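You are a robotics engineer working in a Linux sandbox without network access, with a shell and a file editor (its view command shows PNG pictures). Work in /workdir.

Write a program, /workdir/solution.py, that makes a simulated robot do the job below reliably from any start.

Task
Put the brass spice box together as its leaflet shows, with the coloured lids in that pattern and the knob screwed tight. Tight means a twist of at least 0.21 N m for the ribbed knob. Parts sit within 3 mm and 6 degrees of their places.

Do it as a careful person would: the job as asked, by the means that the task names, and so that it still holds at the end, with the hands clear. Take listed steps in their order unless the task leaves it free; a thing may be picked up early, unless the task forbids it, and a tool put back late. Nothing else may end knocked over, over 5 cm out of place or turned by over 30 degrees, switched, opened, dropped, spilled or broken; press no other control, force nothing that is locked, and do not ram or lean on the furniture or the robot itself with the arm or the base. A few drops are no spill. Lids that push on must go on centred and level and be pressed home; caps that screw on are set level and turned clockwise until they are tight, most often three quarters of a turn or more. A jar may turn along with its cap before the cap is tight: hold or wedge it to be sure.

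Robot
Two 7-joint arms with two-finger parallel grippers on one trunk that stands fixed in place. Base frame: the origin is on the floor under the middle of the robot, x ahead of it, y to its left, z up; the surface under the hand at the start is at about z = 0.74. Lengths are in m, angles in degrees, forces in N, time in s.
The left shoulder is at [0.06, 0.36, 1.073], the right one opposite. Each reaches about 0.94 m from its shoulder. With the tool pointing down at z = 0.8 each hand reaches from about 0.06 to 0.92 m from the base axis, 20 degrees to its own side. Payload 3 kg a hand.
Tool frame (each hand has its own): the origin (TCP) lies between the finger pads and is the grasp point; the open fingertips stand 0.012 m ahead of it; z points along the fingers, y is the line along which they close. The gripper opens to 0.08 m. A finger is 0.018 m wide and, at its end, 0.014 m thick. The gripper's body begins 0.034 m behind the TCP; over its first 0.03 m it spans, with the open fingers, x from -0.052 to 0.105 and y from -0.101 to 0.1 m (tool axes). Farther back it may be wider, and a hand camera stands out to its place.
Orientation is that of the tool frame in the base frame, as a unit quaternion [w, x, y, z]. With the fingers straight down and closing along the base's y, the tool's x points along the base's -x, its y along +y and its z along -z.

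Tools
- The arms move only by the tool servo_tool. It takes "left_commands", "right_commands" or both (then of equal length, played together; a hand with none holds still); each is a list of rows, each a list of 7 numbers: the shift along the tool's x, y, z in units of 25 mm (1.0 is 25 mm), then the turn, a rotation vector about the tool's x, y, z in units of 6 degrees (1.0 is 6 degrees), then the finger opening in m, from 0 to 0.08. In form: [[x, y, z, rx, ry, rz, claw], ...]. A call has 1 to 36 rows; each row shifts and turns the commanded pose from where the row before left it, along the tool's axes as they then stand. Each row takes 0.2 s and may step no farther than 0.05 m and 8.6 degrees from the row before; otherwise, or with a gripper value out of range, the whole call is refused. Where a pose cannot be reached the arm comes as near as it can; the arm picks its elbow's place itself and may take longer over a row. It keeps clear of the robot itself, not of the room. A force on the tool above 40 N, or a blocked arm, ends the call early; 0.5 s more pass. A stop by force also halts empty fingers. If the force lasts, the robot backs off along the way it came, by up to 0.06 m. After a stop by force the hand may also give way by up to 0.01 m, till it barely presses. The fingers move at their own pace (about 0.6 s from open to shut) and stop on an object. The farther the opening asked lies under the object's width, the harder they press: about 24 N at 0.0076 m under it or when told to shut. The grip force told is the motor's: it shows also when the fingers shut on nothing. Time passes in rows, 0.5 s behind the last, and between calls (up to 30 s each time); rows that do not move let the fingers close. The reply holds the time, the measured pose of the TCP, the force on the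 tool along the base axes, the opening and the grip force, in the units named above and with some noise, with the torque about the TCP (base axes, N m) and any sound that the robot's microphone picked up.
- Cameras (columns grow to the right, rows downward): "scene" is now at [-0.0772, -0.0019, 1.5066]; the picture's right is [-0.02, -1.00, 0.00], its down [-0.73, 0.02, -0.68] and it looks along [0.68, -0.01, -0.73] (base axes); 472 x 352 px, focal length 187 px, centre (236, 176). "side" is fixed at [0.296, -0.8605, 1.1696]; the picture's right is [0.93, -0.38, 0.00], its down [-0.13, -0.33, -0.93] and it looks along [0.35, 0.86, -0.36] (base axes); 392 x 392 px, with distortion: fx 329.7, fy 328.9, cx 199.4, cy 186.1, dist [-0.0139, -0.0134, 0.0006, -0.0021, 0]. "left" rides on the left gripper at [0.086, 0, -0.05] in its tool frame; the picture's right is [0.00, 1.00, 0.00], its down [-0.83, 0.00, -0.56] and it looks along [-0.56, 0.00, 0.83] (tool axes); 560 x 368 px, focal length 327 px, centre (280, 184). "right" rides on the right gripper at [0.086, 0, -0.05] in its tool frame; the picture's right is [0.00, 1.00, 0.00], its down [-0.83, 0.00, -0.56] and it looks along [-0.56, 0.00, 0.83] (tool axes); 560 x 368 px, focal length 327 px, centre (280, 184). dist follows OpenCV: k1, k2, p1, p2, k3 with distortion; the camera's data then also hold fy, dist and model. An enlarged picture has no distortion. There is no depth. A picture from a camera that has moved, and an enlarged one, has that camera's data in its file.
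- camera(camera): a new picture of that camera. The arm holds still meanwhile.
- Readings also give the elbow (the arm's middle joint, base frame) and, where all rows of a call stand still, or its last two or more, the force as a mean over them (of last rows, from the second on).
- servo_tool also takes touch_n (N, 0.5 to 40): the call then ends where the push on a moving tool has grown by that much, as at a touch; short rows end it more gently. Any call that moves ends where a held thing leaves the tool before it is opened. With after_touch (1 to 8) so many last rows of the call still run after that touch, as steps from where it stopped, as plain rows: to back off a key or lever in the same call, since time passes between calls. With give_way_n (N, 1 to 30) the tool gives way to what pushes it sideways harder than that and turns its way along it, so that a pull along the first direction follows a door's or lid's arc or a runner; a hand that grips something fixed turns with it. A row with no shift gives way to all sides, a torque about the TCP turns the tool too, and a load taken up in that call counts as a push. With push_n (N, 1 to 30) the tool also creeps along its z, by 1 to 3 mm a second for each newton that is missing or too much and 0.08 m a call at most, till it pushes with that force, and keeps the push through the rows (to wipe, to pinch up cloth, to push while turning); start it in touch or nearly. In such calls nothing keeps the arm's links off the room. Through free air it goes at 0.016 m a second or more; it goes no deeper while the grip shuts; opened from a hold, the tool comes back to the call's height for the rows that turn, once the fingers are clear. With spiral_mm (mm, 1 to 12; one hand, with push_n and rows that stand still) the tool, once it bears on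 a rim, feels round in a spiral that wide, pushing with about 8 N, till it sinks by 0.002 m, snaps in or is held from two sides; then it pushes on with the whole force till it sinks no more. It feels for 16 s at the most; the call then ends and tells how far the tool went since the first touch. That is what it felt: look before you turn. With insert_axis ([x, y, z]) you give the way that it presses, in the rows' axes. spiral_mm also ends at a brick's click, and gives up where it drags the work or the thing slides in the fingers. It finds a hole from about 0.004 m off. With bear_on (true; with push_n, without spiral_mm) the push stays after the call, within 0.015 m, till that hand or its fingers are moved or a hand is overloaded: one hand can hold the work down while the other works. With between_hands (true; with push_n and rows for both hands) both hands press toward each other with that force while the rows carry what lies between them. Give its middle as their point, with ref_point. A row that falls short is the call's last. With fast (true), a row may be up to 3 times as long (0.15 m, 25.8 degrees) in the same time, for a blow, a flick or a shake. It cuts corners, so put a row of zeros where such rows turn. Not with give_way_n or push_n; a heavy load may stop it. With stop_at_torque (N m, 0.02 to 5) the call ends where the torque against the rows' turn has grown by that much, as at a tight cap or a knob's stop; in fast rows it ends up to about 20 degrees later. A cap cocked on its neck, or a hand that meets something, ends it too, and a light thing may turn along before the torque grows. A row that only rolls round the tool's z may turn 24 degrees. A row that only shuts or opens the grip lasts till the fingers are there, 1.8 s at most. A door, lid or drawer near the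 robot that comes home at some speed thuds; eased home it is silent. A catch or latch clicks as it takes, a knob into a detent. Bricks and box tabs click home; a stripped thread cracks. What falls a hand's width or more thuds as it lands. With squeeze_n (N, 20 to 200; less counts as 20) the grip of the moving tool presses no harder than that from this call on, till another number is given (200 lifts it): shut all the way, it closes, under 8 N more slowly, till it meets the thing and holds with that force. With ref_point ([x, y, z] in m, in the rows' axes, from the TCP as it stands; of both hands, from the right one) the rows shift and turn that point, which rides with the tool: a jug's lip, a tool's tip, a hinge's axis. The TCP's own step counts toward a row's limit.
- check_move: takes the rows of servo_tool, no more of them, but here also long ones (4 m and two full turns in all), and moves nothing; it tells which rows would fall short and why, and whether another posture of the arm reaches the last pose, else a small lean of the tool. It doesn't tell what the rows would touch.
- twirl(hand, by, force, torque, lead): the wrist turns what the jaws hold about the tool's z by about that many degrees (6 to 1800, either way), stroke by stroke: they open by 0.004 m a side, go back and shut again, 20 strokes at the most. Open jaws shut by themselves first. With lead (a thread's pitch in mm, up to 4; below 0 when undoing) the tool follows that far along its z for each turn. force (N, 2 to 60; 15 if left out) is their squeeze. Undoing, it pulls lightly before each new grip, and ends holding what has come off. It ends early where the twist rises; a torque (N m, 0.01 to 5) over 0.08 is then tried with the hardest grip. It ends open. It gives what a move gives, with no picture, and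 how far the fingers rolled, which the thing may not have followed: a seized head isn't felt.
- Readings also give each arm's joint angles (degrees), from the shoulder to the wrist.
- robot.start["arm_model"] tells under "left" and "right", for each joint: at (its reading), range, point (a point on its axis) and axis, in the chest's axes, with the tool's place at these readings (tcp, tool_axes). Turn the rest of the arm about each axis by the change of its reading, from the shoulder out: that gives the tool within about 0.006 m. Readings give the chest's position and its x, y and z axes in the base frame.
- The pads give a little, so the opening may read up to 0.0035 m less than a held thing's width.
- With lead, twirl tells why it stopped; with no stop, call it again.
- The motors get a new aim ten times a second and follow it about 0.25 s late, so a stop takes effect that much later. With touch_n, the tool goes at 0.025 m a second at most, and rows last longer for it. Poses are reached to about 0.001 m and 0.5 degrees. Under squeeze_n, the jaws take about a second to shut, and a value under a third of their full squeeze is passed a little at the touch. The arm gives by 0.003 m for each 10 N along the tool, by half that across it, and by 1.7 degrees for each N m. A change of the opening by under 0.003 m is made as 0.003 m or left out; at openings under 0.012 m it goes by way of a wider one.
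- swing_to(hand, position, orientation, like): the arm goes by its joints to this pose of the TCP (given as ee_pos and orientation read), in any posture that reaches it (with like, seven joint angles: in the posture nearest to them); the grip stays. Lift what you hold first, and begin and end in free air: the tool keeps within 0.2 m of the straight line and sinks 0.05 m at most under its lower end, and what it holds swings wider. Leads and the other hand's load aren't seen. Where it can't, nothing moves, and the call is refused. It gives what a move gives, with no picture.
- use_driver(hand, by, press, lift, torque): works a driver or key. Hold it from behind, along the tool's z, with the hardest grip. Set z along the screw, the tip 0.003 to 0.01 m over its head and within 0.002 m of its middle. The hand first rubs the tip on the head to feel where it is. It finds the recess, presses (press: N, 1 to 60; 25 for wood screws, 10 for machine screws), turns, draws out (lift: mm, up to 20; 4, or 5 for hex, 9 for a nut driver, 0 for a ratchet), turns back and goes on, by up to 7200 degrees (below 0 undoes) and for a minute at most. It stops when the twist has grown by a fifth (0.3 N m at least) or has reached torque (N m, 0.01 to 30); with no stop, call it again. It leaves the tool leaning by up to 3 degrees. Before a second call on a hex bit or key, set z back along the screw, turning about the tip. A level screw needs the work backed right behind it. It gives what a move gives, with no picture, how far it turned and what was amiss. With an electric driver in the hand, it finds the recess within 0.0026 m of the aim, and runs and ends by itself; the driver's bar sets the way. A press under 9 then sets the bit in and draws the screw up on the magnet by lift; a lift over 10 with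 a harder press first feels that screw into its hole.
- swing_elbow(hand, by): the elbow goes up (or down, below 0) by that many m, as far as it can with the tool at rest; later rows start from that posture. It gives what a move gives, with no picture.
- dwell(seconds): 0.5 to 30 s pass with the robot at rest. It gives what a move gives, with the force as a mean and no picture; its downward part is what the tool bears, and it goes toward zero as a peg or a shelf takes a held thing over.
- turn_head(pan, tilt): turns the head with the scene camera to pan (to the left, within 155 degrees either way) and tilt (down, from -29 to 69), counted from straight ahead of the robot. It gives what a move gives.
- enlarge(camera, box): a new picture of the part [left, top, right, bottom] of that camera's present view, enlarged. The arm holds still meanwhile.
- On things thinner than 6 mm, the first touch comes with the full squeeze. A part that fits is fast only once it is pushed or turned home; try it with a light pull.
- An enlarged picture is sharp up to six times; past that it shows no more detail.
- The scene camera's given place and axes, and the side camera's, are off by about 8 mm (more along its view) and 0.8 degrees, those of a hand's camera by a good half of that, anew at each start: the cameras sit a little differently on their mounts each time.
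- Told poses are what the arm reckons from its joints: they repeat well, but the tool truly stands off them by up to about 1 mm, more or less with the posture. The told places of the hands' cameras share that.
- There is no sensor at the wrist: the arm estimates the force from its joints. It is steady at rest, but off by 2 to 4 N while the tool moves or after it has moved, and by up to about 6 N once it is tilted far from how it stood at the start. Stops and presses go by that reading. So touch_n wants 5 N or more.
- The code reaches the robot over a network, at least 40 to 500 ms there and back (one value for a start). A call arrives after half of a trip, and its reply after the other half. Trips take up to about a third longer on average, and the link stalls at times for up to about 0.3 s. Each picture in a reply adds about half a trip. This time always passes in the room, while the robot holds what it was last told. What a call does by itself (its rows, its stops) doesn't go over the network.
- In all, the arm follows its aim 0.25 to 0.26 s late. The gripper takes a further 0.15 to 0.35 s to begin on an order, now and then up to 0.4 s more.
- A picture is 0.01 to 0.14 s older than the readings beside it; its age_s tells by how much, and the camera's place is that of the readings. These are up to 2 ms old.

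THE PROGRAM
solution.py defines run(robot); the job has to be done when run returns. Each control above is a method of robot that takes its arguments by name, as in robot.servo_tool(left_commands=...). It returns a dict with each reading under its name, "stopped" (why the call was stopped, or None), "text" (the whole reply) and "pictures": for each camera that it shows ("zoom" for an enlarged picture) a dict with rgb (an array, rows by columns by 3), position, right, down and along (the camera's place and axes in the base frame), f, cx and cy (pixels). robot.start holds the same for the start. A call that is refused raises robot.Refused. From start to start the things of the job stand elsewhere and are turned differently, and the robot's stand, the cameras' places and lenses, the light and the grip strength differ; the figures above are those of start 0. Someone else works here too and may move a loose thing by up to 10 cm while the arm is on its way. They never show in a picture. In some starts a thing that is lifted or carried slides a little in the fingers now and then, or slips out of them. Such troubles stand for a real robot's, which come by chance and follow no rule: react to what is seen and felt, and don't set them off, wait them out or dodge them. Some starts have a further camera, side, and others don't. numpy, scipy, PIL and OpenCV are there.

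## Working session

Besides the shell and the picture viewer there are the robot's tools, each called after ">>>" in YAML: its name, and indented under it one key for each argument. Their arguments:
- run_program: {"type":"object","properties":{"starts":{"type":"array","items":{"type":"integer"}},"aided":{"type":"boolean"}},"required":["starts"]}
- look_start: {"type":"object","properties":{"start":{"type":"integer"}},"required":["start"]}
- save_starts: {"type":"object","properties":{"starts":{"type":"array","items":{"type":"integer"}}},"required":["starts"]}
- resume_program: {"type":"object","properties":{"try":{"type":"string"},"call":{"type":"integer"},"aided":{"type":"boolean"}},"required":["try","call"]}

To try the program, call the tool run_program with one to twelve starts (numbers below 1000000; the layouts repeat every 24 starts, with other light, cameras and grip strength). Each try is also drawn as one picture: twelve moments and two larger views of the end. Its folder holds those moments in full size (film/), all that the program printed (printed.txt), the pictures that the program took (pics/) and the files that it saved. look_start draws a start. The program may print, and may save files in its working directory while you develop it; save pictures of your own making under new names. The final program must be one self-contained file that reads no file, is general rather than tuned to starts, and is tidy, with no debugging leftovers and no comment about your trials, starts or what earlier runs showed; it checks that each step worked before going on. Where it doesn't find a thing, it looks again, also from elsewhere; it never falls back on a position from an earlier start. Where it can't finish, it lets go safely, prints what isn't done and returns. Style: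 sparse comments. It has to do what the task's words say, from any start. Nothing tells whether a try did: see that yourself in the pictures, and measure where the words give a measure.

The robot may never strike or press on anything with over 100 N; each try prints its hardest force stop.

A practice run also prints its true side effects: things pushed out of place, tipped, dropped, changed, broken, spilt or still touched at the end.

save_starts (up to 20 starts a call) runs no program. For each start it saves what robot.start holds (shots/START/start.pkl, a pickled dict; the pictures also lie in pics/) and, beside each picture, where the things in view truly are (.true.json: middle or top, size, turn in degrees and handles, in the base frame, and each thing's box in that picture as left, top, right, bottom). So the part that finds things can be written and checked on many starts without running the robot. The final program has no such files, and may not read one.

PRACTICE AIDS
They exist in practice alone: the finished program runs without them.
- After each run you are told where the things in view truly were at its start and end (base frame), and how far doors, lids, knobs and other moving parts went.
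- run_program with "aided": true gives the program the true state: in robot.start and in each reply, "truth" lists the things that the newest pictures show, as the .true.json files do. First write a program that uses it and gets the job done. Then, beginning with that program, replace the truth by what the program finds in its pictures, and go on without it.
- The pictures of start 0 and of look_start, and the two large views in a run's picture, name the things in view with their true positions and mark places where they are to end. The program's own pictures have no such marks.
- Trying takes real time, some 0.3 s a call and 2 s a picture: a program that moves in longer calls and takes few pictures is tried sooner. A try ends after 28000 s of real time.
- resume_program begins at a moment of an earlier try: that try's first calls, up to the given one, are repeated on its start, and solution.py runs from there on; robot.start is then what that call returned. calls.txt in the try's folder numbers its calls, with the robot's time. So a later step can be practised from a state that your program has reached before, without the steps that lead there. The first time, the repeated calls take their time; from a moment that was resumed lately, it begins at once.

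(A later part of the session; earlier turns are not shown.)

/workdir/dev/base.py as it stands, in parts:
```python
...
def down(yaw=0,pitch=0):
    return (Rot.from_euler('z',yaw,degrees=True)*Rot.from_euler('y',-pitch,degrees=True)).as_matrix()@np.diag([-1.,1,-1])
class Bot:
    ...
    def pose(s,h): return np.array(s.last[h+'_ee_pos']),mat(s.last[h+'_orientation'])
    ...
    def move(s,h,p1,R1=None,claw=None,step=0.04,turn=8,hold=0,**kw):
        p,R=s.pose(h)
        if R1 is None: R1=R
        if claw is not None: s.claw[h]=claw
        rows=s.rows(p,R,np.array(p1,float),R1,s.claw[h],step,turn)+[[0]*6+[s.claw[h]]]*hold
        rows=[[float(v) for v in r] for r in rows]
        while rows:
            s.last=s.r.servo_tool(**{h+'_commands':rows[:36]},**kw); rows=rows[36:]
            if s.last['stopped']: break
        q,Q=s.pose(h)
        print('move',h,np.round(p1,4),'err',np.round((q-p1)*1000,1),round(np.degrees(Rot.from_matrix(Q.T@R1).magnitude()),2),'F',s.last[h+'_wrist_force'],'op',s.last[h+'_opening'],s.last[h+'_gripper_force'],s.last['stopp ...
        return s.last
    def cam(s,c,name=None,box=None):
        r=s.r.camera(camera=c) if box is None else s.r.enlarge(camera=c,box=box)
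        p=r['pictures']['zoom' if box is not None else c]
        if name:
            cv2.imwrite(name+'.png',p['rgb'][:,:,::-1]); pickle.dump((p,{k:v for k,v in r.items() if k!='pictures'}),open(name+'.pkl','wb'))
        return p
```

View /workdir/view/b.png

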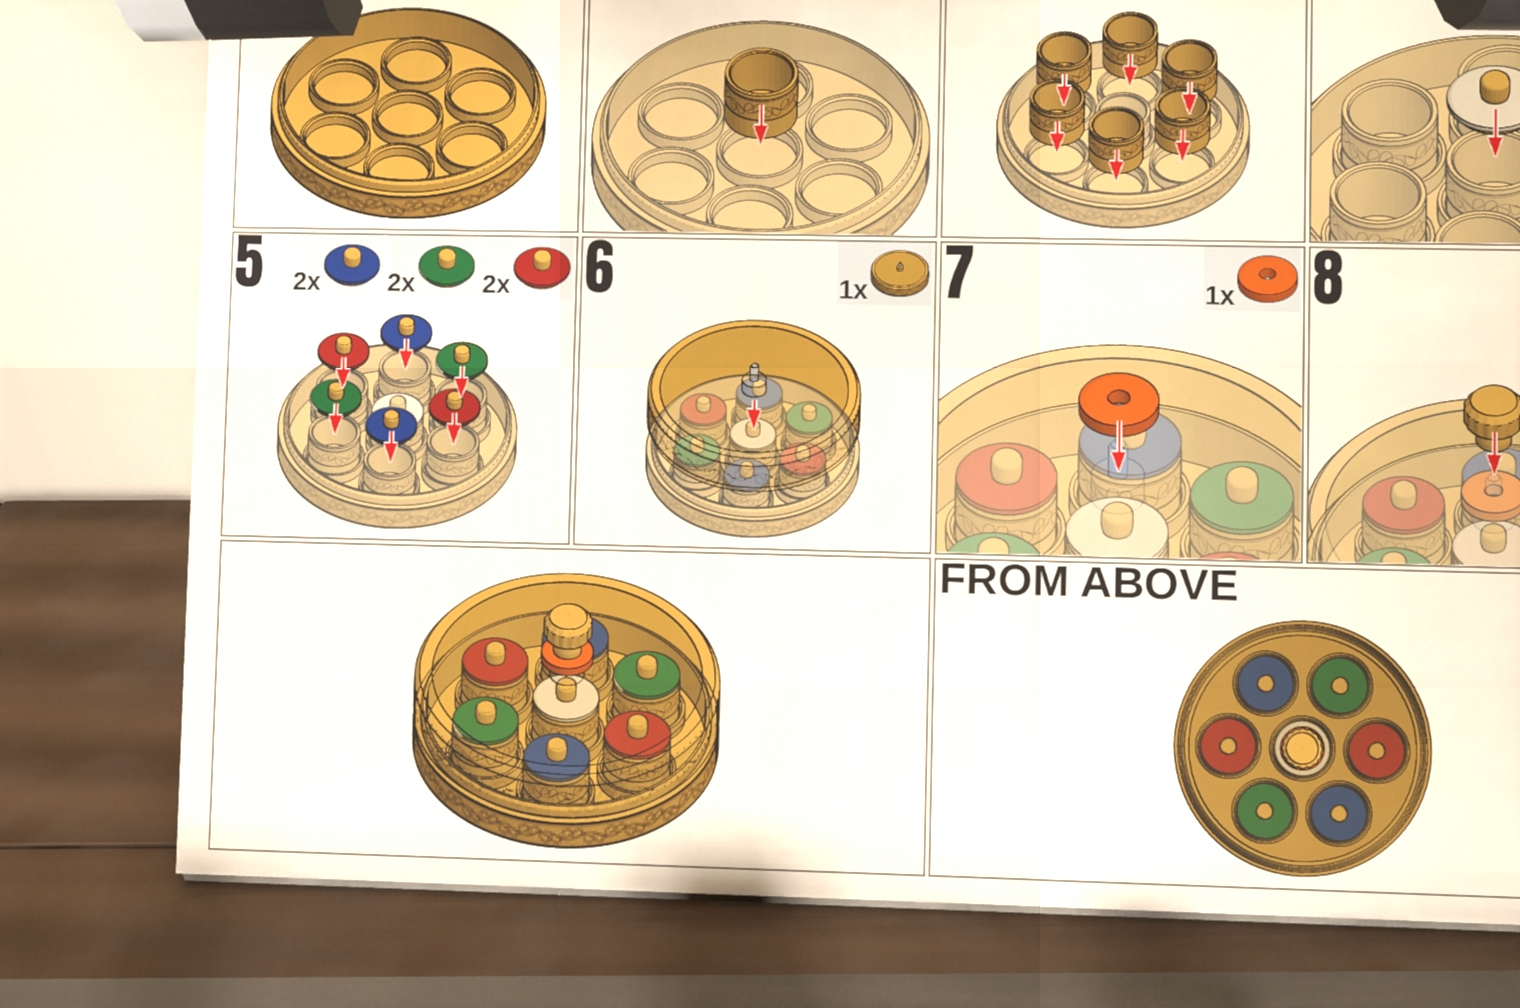

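View /workdir/view/a.png

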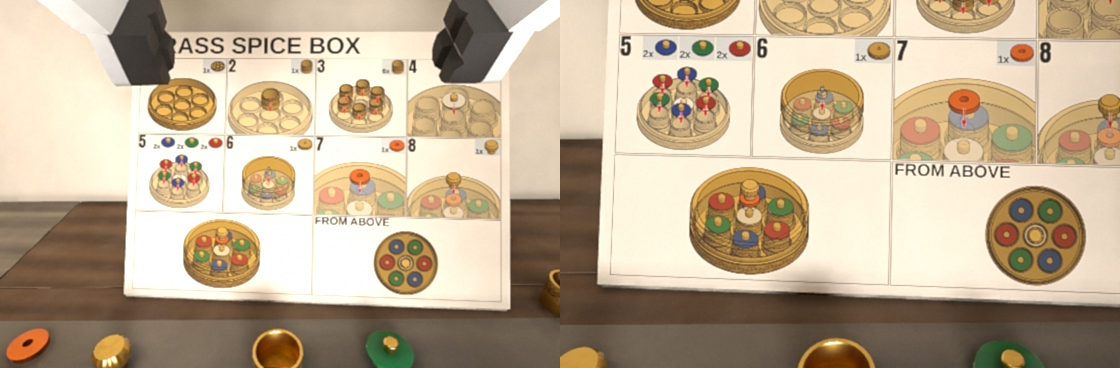

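View /workdir/view/c.png

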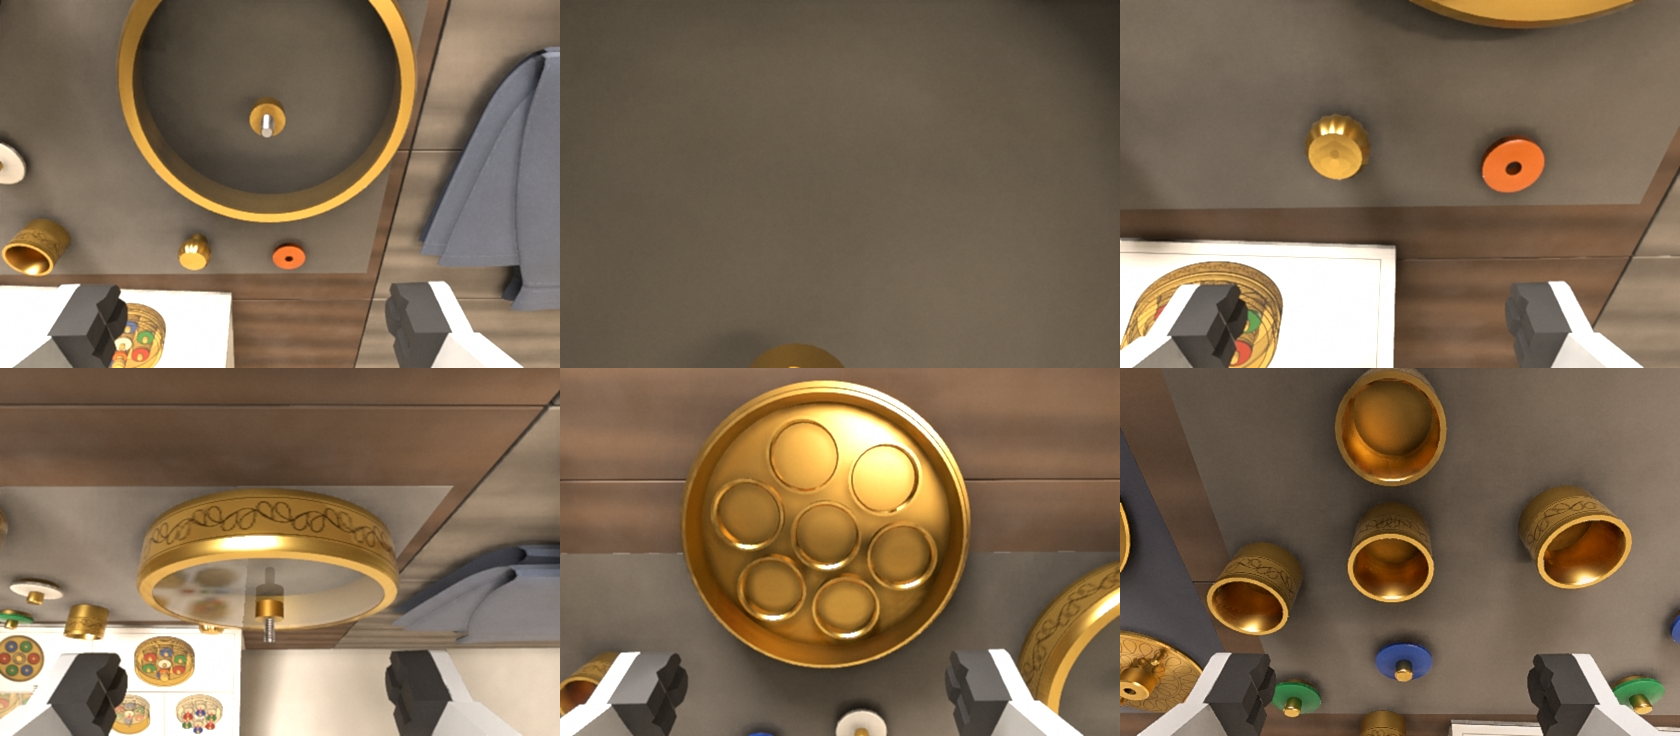

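```bash
cd /workdir; cat > dev/util.py <<'E'
import pickle, numpy as np, cv2, json
def load(s): return pickle.load(open(f'/workdir/shots/{s}/start.pkl','rb'))
def truth(s):
    seen={}
    for c in load(s)['pictures']:
        for t in json.load(open(f'/workdir/shots/{s}/pics/000_{c}.true.json'))['things']:
            seen[(t['name'],tuple(t['centre']))]=t
    return list(seen.values())
def proj(p,X):
    d=np.asarray(X,float)-p['position']; z=d@p['along']
    return np.stack([p['cx']+p['f']*(d@p['right'])/z,p['cy']+p['f']*(d@p['down'])/z],-1)
def ray(p,u,v):
    return p['along']+(u-p['cx'])/p['f']*p['right']+(v-p['cy'])/p['f']*p['down']
def onz(p,u,v,z):
    r=ray(p,u,v); return p['position']+r*(z-p['position'][2])/r[2]
def ortho(p,z,x0,x1,y0,y1,res):
    xs=np.arange(x1,x0,-res); ys=np.arange(y1,y0,-res)
    X=np.stack([*np.meshgrid(xs,ys,indexing='ij'),np.full((len(xs),len(ys)),z)],-1)
    uv=proj(p,X).astype(np.float32)-0.5
    return cv2.remap(p['rgb'],uv[...,0],uv[...,1],cv2.INTER_CUBIC)
def save(n,im): cv2.imwrite(f'/workdir/view/{n}.png',np.ascontiguousarray(im[:,:,::-1]))
def grid(ims,n):
    h=max(i.shape[0] for i in ims); w=max(i.shape[1] for i in ims)
    ims=[np.pad(i,((0,h-i.shape[0]),(0,w-i.shape[1]),(0,0))) for i in ims]
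    while len(ims)%n: ims.append(np.zeros_like(ims[0]))
    return np.vstack([np.hstack(ims[i:i+n]) for i in range(0,len(ims),n)])
E
cd dev; python3 - <<'E'
from util import *
ims=[]
for s in range(24):
    st=load(s); T=truth(s)
    print(s,[ (t['name'][:5],t['yaw']) for t in T if 'tin' in t['name'] or 'cover' in t['name']], end='; ')
    tin=[t for t in T if 'tin' in t['name']][0]
    a=ortho(st['pictures']['right'],0.76,0.76,1.06,-0.3,0.2,0.0016); b=ortho(st['pictures']['left'],0.76,0.76,1.06,-0.3,0.2,0.0016)
    im=np.hstack([a,b]).copy(); cv2.putText(im,str(s),(5,25),0,1,(255,0,0),2); ims.append(im)
save('a',grid(ims,3))
E
```

```text
0 [('round', 14.0), ('glaze', -89.0)]; 1 [('round', 3.0), ('glaze', -86.0)]; 2 [('round', -90.0), ('glaze', -89.0)]; 3 [('round', -97.0), ('glaze', -85.0)]; 4 [('round', -90.0), ('glaze', -79.0)]; 5 [('round', -83.0), ('glaze', -90.0)]; 6 [('round', -85.0), ('glaze', -89.0)]; 7 [('round', -90.0), ('glaze', -84.0)]; 8 [('round', -92.0), ('glaze', -86.0)]; 9 [('round', -88.0), ('glaze', -89.0)]; 10 [('round', 117.0), ('glaze', -88.0)]; 11 [('round', -44.0), ('glaze', -85.0)]; 12 [('round', -90.0), ('glaze', -88.0)]; 13 [('round', 117.0), ('glaze', -89.0)]; 14 [('round', -95.0), ('glaze', -87.0)]; 15 [('round', 97.0), ('glaze', -90.0)]; 16 [('round', -90.0), ('glaze', -86.0)]; 17 [('round', 175.0), ('glaze', -90.0)]; 18 [('round', -90.0), ('glaze', 1.0)]; 19 [('round', 89.0), ('glaze', -96.0)]; 20 [('round', -92.0), ('glaze', -87.0)]; 21 [('round', -178.0), ('glaze', -93.0)]; 22 [('round', 80.0), ('glaze', -96.0)]; 23 [('round', -179.0), ('glaze', -93.0)]; 
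```

View /workdir/view/a.png

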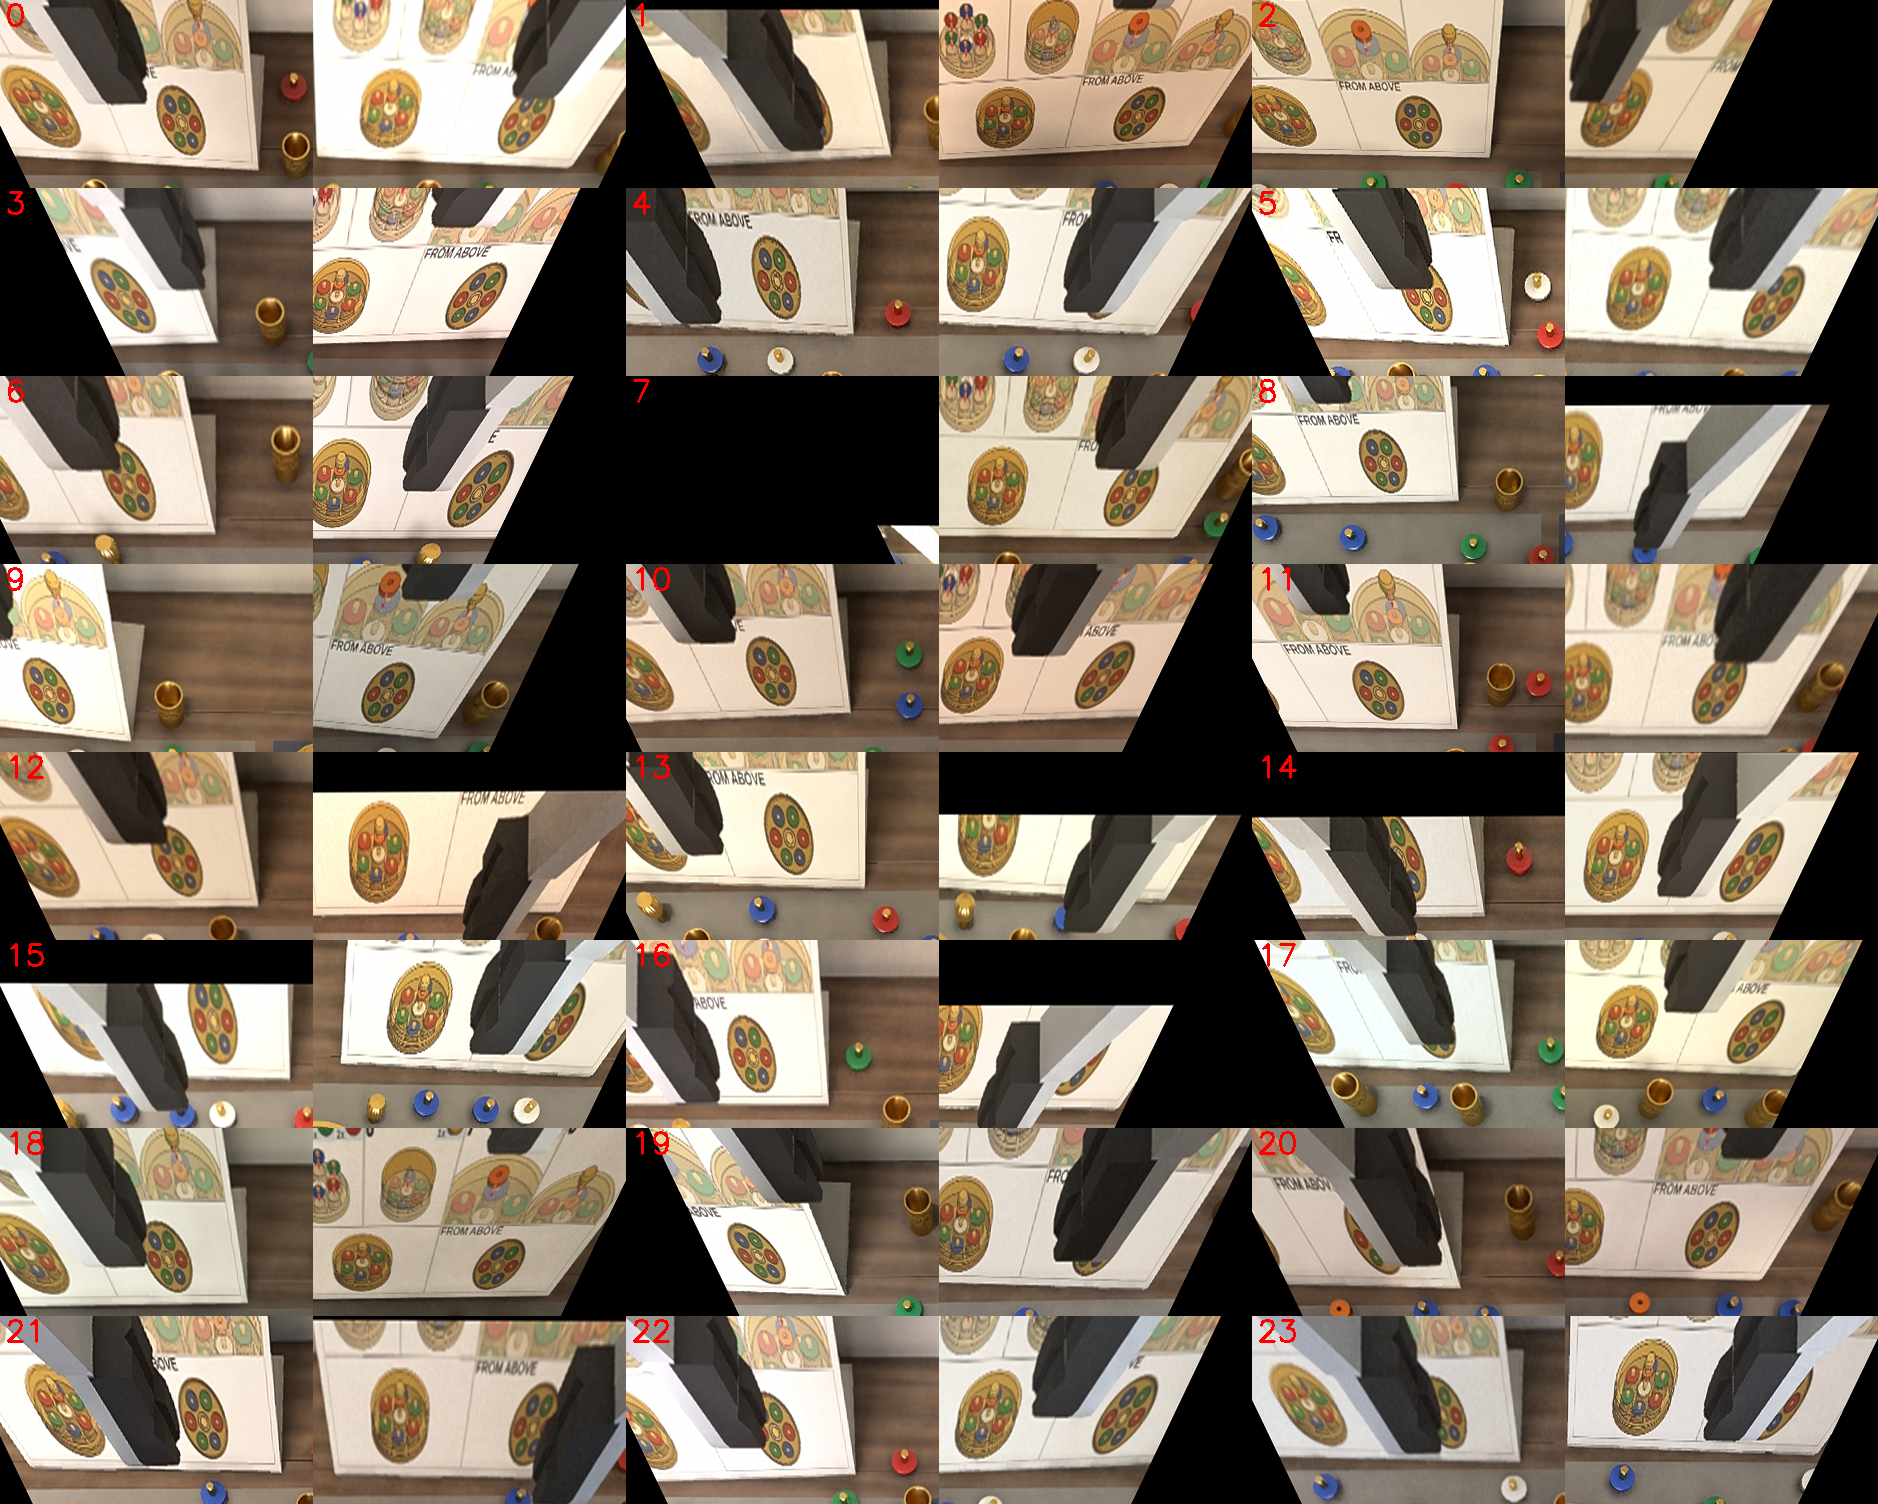

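```bash
cd /workdir; python3 - <<'E'
import sys; sys.path.insert(0,'dev')
from util import *
p,_=pickle.load(open('runs/003_start0/small.pkl','rb'))
print('knob',onz(p,217,155,0.77),'washer',onz(p,393,166,0.746))
p,_=pickle.load(open('runs/003_start0/cover.pkl','rb'))
print('knob',onz(p,194,257,0.77),'washer',onz(p,289,257,0.746))
E
cat >> dev/base.py <<'E'
def proj(p,X):
    d=np.asarray(X,float)-p['position']; z=d@p['along']
    return np.stack([p['cx']+p['f']*(d@p['right'])/z,p['cy']+p['f']*(d@p['down'])/z],-1)
def zoom(b,h,X,size,name):
    pos,R=b.pose(h)
    p=dict(position=pos+R@[0.086,0,-0.05],right=R@[0,1,0],down=R@[-0.826,0,-0.563],along=R@[-0.563,0,0.826],f=326.9,cx=280,cy=184)
    u,v=proj(p,X); w=max(94,size*326.9/((np.array(X)-p['position'])@p['along'])); w=min(w,560); hh=w*368/560
    u=np.clip(u,w/2,560-w/2); v=np.clip(v,hh/2,368-hh/2)
    return b.cam(h,name,[int(round(u-w/2)),int(round(v-hh/2)),int(round(u+w/2)),int(round(v+hh/2))])
E
cat > dev/e2.py <<'E'
def run(robot):
    b=Bot(robot)
    tin=np.array([0.485,-0.001,0.755])
    b.move('left',[0.45,0.35,1.05],down(0,0))
    k=0
    for yaw,z,pitch,off in [(0,0.9,-20,(0.02,0)),(60,0.9,-20,(0,0)),(120,0.9,-20,(0,0)),(0,0.92,0,(-0.05,0)),(-60,0.92,0,(0,0.03)),(-60,1.0,-20,(0,0)),(0,0.86,-30,(0.06,0)),(0,0.88,25,(-0.12,0))]:
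        b.move('right',[tin[0]+off[0],tin[1]+off[1],z],down(yaw,pitch))
        b.cam('right',f'tin{k}'); k+=1
    print(b.last['text'])
    # small steps
    b.move('right',[0.45,-0.1,0.9],down(0,0))
    for i in range(3):
        r=robot.servo_tool(right_commands=[[0,0,0,0,0,0,0.08]]); print('zero',r['right_ee_pos'],r['right_orientation'],r['clock'])
    for i in range(4):
        r=robot.servo_tool(right_commands=[[0.3/25,0,0,0,0,0,0.08]]); print('x-0.3',r['right_ee_pos'],r['right_orientation'],r['clock'])
    for i in range(4):
        r=robot.servo_tool(right_commands=[[0,0.3/25,0,0,0,0,0.08]]); print('y+0.3',r['right_ee_pos'],r['right_orientation'],r['clock'])
    b.last=r
    for i in range(3): b.move('right',[0.45,-0.1,0.9],down(0,0))
    b.move('right',[0.33,-0.08,0.86],down(0,45))
    zoom(b,'right',tin,0.26,'s_tin'); zoom(b,'right',tin+[0,-0.085,0],0.06,'s_tin2')
    zoom(b,'right',[0.602,-0.175,0.757],0.06,'s_cup'); zoom(b,'right',[0.676,-0.058,0.75],0.06,'s_lid')
    b.move('right',[0.45,-0.15,0.9],down(0,20))
    b.move('right',[0.56,-0.08,0.85],down(0,45))
    zoom(b,'right',[0.676,-0.058,0.75],0.06,'s_lid2'); zoom(b,'right',[0.741,0.031,0.757],0.06,'s_cup2')
    b.move('right',[0.62,0.05,0.86],down(50,45))
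    zoom(b,'right',[0.757,0.175,0.755],0.05,'s_knob'); zoom(b,'right',[0.777,0.255,0.744],0.05,'s_washer')
    b.move('right',[0.55,0.05,0.87],down(70,45))
    zoom(b,'right',[0.598,0.251,0.79],0.05,'s_stud'); zoom(b,'right',[0.598,0.251,0.77],0.25,'s_cover')
    b.move('right',[0.55,-0.15,1.0],down(0,0))
    b.move('right',[0.72,-0.36,0.95],down(40,30))
    b.cam('right','l1')
    b.move('right',[0.72,-0.3,1.05],down(0,0))
    b.cam('right','l2')
    b.move('right',[0.6,-0.3,1.05],down(0,25))
    b.cam('right','l3')
    b.move('right',[0.5,-0.1,1.0],down(90,0))
    b.move('left',[0.5,0.15,1.0],down(-90,50))
    b.cam('left','h1'); zoom(b,'left',[0.5,-0.1,1.02],0.14,'h1z')
    b.move('right',[0.5,-0.1,1.0],down(0,0))
    b.cam('left','h2'); zoom(b,'left',[0.5,-0.1,1.02],0.14,'h2z')
    b.move('right',[0.5,-0.1,1.0],down(90,0),claw=0.0,hold=3)
    zoom(b,'left',[0.5,-0.1,1.01],0.1,'h3z'); b.cam('right','h3own')
E
cat dev/base.py dev/e2.py > solution.py
```

```text
knob [0.74483828 0.17072329 0.77      ] washer [0.76521287 0.26068057 0.746     ]
knob [0.73846925 0.17138552 0.77      ] washer [0.76363497 0.26002299 0.746     ]
```

>>> run_program:
  starts: [0]

```text
start 0: the program ran to its end; ended at 77 s after 64 calls; force stops 0; side effects: none; picture: runs/004_start0/film.png
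truly, at the start (base frame, m): round spice tin middle [0.485, -0.001, 0.755], turned 14.0 degrees; spice cup middle [0.741, 0.031, 0.757], turned -170.0 degrees; spice cup middle [0.546, -0.264, 0.757], turned 83.0 degrees; spice cup middle [0.611, -0.266, 0.757], turned 71.0 degrees; spice cup middle [0.602, -0.175, 0.757], turned 74.0 degrees; spice cup middle [0.637, -0.343, 0.757], turned 154.0 degrees; spice cup middle [0.376, -0.217, 0.757], turned 130.0 degrees; spice cup middle [0.815, -0.278, 0.757], turned 46.0 degrees; white cup lid middle [0.653, 0.027, 0.75], turned 79.0 degrees; red cup lid middle [0.396, -0.301, 0.75], turned -120.0 degrees; green cup lid middle [0.759, -0.072, 0.75], turned 61.0 degrees; blue cup lid middle [0.717, -0.259, 0.75], turned 178.0 degrees; red cup lid middle [0.942, -0.275, 0.75], turned -29.0 degrees; green cup lid middle [0.765, -0.349, 0.75], turned -14.0 degrees; blue cup lid middle [0.676, -0.058, 0.75], turned -164.0 degrees; glazed cover middle [0.598, 0.251, 0.773], turned -89.0 degrees
truly, at the end (base frame, m): round spice tin middle [0.485, -0.001, 0.755], turned 14.0 degrees; spice cup middle [0.741, 0.031, 0.757], turned -170.0 degrees; spice cup middle [0.546, -0.264, 0.757], turned 83.0 degrees; spice cup middle [0.611, -0.266, 0.757], turned 71.0 degrees; spice cup middle [0.602, -0.175, 0.757], turned 74.0 degrees; spice cup middle [0.637, -0.343, 0.757], turned 154.0 degrees; spice cup middle [0.376, -0.217, 0.757], turned 130.0 degrees; spice cup middle [0.815, -0.278, 0.757], turned 46.0 degrees; white cup lid middle [0.653, 0.027, 0.75], turned 79.0 degrees; red cup lid middle [0.396, -0.301, 0.75], turned -120.0 degrees; green cup lid middle [0.759, -0.072, 0.75], turned 61.0 degrees; blue cup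 lid middle [0.717, -0.259, 0.75], turned 178.0 degrees; red cup lid middle [0.942, -0.275, 0.75], turned -29.0 degrees; green cup lid middle [0.765, -0.349, 0.75], turned -14.0 degrees; blue cup lid middle [0.676, -0.058, 0.75], turned -164.0 degrees; glazed cover middle [0.598, 0.251, 0.773], turned -89.0 degrees
, 46.9]
move right [ 0.45 -0.1   0.9 ] err [ 1.6 -0.6 -0.1] 0.5 F [-0.9, 2.8, -0.4] op 0.0802 0.1 None t 24.5 []
zero [0.4507, -0.0999, 0.8992] [-0.004, -0.001, 1.0, -0.004] 25.4
zero [0.4508, -0.0999, 0.8993] [-0.004, -0.001, 1.0, -0.004] 26.2
zero [0.4508, -0.0999, 0.8992] [-0.004, -0.001, 1.0, -0.004] 27.1
x-0.3 [0.4508, -0.0999, 0.8993] [-0.004, -0.001, 1.0, -0.004] 28.0
x-0.3 [0.4508, -0.0999, 0.8993] [-0.004, -0.001, 1.0, -0.004] 28.9
x-0.3 [0.4497, -0.0998, 0.8992] [-0.004, -0.001, 1.0, -0.004] 29.8
x-0.3 [0.4498, -0.0998, 0.8993] [-0.004, -0.001, 1.0, -0.004] 30.6
y+0.3 [0.4498, -0.0998, 0.8992] [-0.004, -0.001, 1.0, -0.004] 31.5
y+0.3 [0.4498, -0.0998, 0.8992] [-0.004, -0.001, 1.0, -0.004] 32.4
y+0.3 [0.45, -0.0986, 0.8993] [-0.004, -0.001, 1.0, -0.004] 33.3
y+0.3 [0.4499, -0.0987, 0.8992] [-0.004, -0.001, 1.0, -0.004] 34.1
move right [ 0.45 -0.1   0.9 ] err [-0.6 -0.2  0.1] 0.16 F [-1.4, 1.2, 0.2] op 0.0802 0.0 None t 35.0 []
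move right [ 0.45 -0.1   0.9 ] err [ 0.5 -0.3  0.2] 0.11 F [-1.3, 0.7, -0.2] op 0.0802 0.0 None t 35.9 []
move right [ 0.45 -0.1   0.9 ] err [ 0.2 -0.1  0.3] 0.16 F [-1.2, 0.4, -0.1] op 0.0802 0.1 None t 36.8 []
move right [ 0.33 -0.08  0.86] err [-0.6  1.6 -0.3] 0.37 F [2.2, -0.4, 2.3] op 0.0802 0.0 None t 40.9 []
move right [ 0.45 -0.15  0.9 ] err [ 0.4 -0.2  0.2] 0.43 F [-0.2, -0.9, 1.7] op 0.0802 0.0 None t 43.4 []
move right [ 0.56 -0.08  0.85] err [ 0.1  0.  -0.1] 0.34 F [1.3, 0.2, 4.3] op 0.0802 0.0 None t 44.9 []
move right [0.62 0.05 0.86] err [-0.3 -0.3  2. ] 0.42 F [1.3, 2.2, 3.6] op 0.0802 0.0 None t 47.5 []
move right [0.55 0.05 0.87] err [ 0.5  0.2 -0.5] 0.41 F [0.0, 2.5, 4.3] op 0.0802 0.0 None t 49.4 []
move right [ 0.55 -0.15  1.  ] err [ 1.5 -1.3 -1.3] 0.38 F [0.7, -0.5, -1.0] op 0.0802 0.0 None t 52.7 []
move right [ 0.72 -0.36  0.95] err [ 1.6  2.7 -0.2] 0.32 F [2.3, 1.5, 1.8] op 0.0802 0.0 None t 55.6 []
move right [ 0.72 -0.3   1.05] err [-1.4 -2.1 -0.4] 0.43 F [-1.5, 2.9, 1.9] op 0.0802 0.2 None t 58.7 []
move right [ 0.6  -0.3   1.05] err [0.9 0.3 0.4] 0.21 F [0.9, 0.7, 2.3] op 0.0802 0.0 None t 61.3 []
move right [ 0.5 -0.1  1. ] err [-1.2  0.1 -0.9] 0.16 F [-3.3, 1.4, -0.2] op 0.0802 0.1 None t 65.6 []
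move left [0.5  0.15 1.  ] err [-0.3  0.1  0.1] 0.27 F [0.7, 1.2, 2.5] op 0.0802 0.0 None t 68.8 []
move right [ 0.5 -0.1  1. ] err [ 0.1 -0.1  1.1] 0.26 F [-0.8, 1.1, 0.7] op 0.0802 0.0 None t 72.5 []
move right [ 0.5 -0.1  1. ] err [ 0.2 -0.4 -0.8] 0.23 F [-0.9, 1.4, 2.4] op 0.0 18.8 None t 76.7 []
```

```bash
cd /workdir/dev; python3 - <<'E'
from util import *
d='../runs/004_start0/'
L=lambda n: pickle.load(open(d+n+'.pkl','rb'))[0]
save('a',grid([L(n)['rgb'][::-1,::-1] for n in ['s_tin','s_tin2','s_cup2','s_lid2','s_knob','s_washer','s_stud','s_cover','s_lid']],3))
save('b',grid([L(n)['rgb'][::-1,::-1] for n in ['h1','h1z','h2','h2z','h3z','h3own','l1','l2','l3']],3))
E
```

```text
(no output)
```

View /workdir/view/a.png

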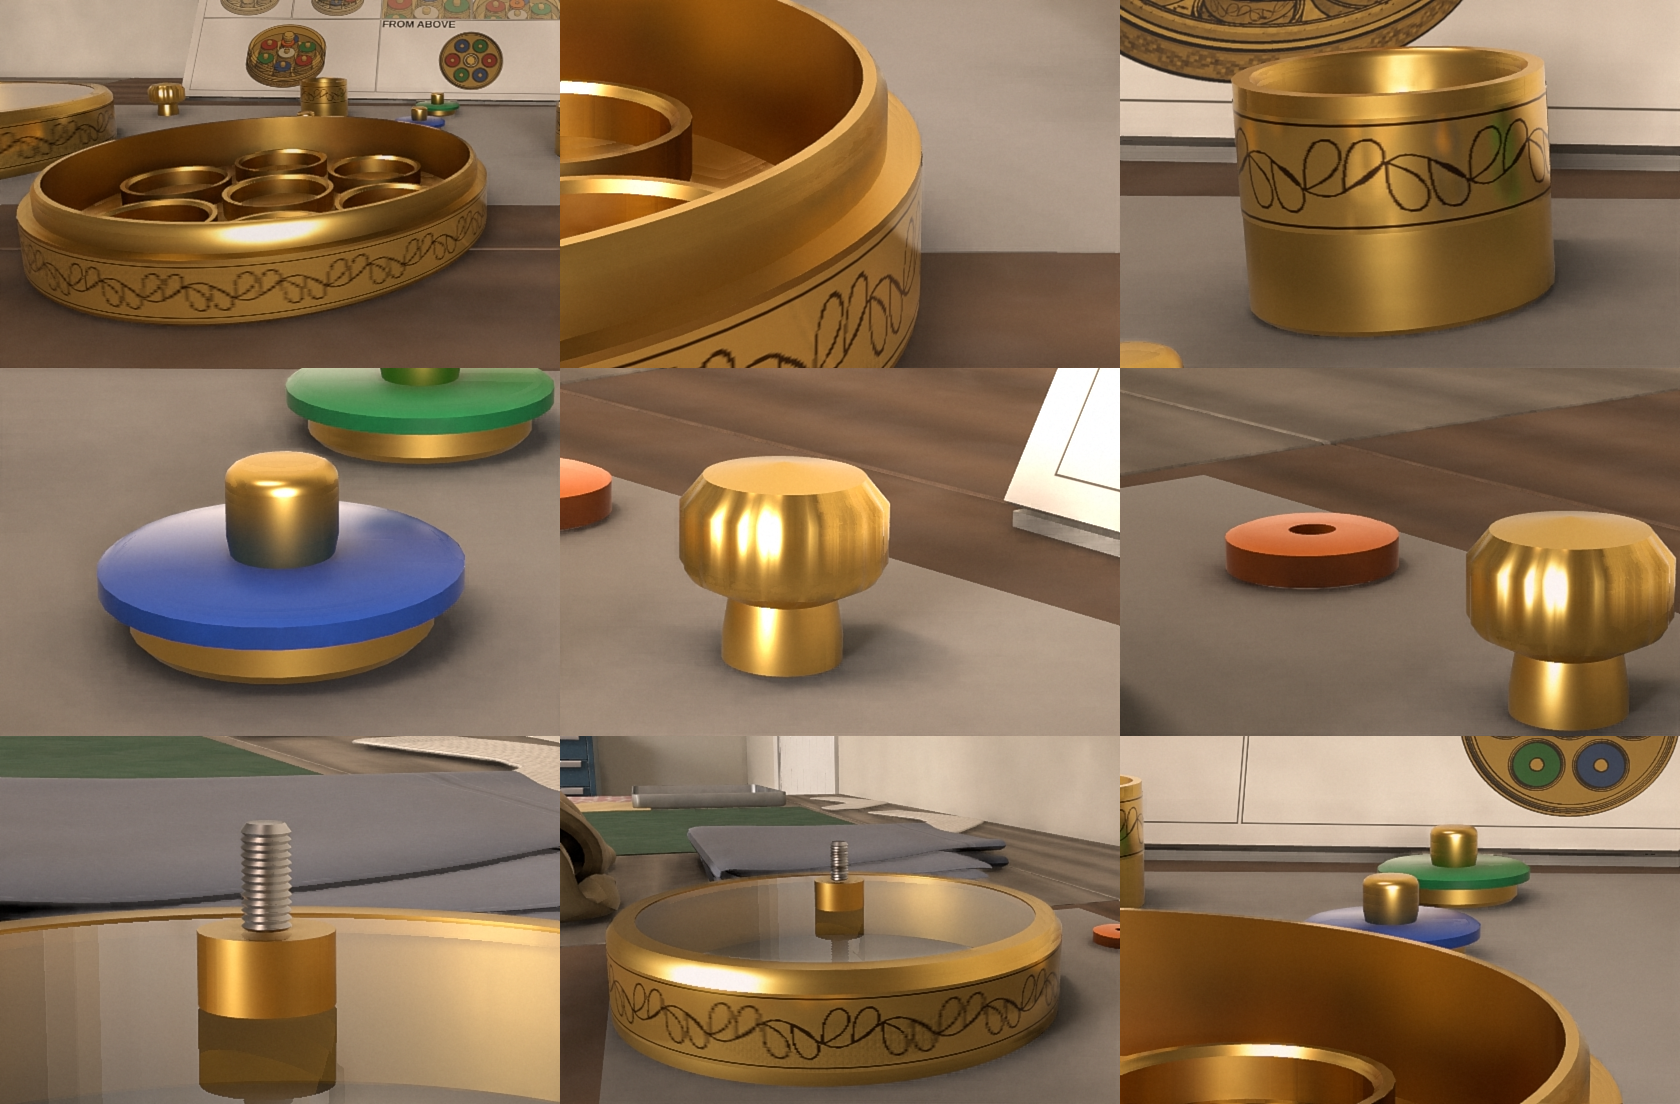

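View /workdir/view/b.png

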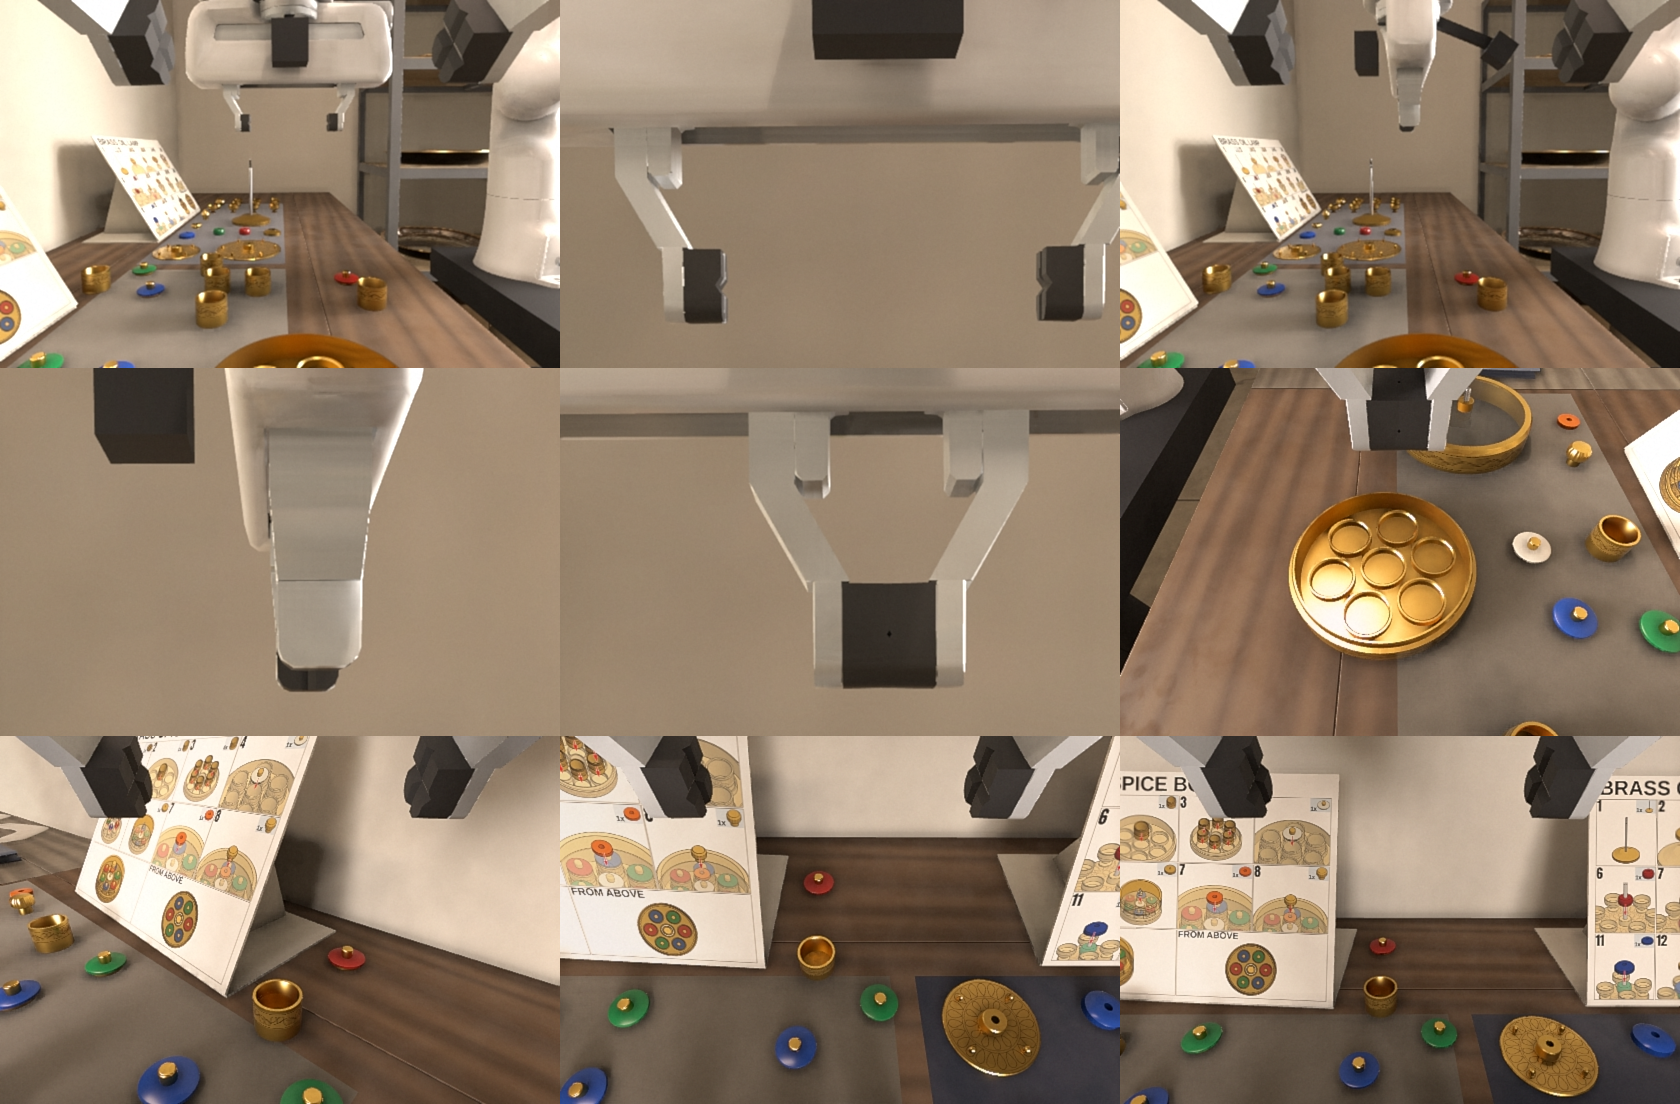

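```bash
cd /workdir/dev; cat > fitlib.py <<'E'
from util import *
from scipy.spatial.transform import Rotation as Rot
from scipy.optimize import least_squares
from scipy.ndimage import map_coordinates
def corr(p,d):
    R=np.stack([p['right'],p['down'],p['along']],1)
    q=dict(p); q['position']=p['position']+R@d[:3]
    R2=R@Rot.from_rotvec(d[3:6]).as_matrix(); q['right'],q['down'],q['along']=R2.T
    return q
def circ(c,r,z,a): return np.stack([c[0]+r*np.cos(a),c[1]+r*np.sin(a),z+0*a],-1)
def samp(im,uv):
    u=(uv[...,0]-0.5).astype(np.float32); v=(uv[...,1]-0.5).astype(np.float32)
    return cv2.remap(im,u,v,cv2.INTER_LINEAR,borderMode=cv2.BORDER_REPLICATE)
def edges(p,X,Xo,w):
    im=cv2.GaussianBlur(p['rgb'].astype(np.float32),(0,0),0.7)
    uv=proj(p,X); t=np.gradient(uv,axis=0); n=np.stack([t[:,1],-t[:,0]],1); n/=np.linalg.norm(n,axis=1)[:,None]
    s=np.arange(-w-0.5,w+0.51,0.25)
    pr=samp(im,uv[:,None]+n[:,None]*s[None,:,None])
    g=np.linalg.norm(pr[:,4:]-pr[:,:-4],axis=2); s=s[2:-2]
    k=g.argmax(1); ok=(k>0)&(k<len(s)-1)&(uv[:,0]>3)&(uv[:,0]<557)&(uv[:,1]>3)&(uv[:,1]<365)&(g.max(1)>8)
    return uv+n*s[k][:,None],n,ok
def draw(p,curves,sc=2,col=(0,255,255)):
    im=cv2.resize(p['rgb'],None,fx=sc,fy=sc,interpolation=cv2.INTER_CUBIC).copy()
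    for X in curves:
        for u,v in proj(p,X)*sc:
            if 0<=u<im.shape[1] and 0<=v<im.shape[0]: im[int(v),int(u)]=col
    return im
E
python3 - <<'E'
from fitlib import *
d='../runs/004_start0/'
L=lambda n: pickle.load(open(d+n+'.pkl','rb'))[0]
a=np.linspace(0,2*np.pi,200)
c=np.array([0.485,-0.001]); 
cv=[circ(c,0.089,0.771,a),circ(c,0.097,0.762,a),circ(c,0.024,0.753,a[::3])]+[circ(c+0.06*np.array([np.cos(t),np.sin(t)]),0.024,0.753,a[::3]) for t in np.radians(14+np.arange(6)*60)]
save('a',grid([draw(L(f'tin{k}'),cv,1.5) for k in [0,3,6,7]],2))
E
```

```text
(no output)
```

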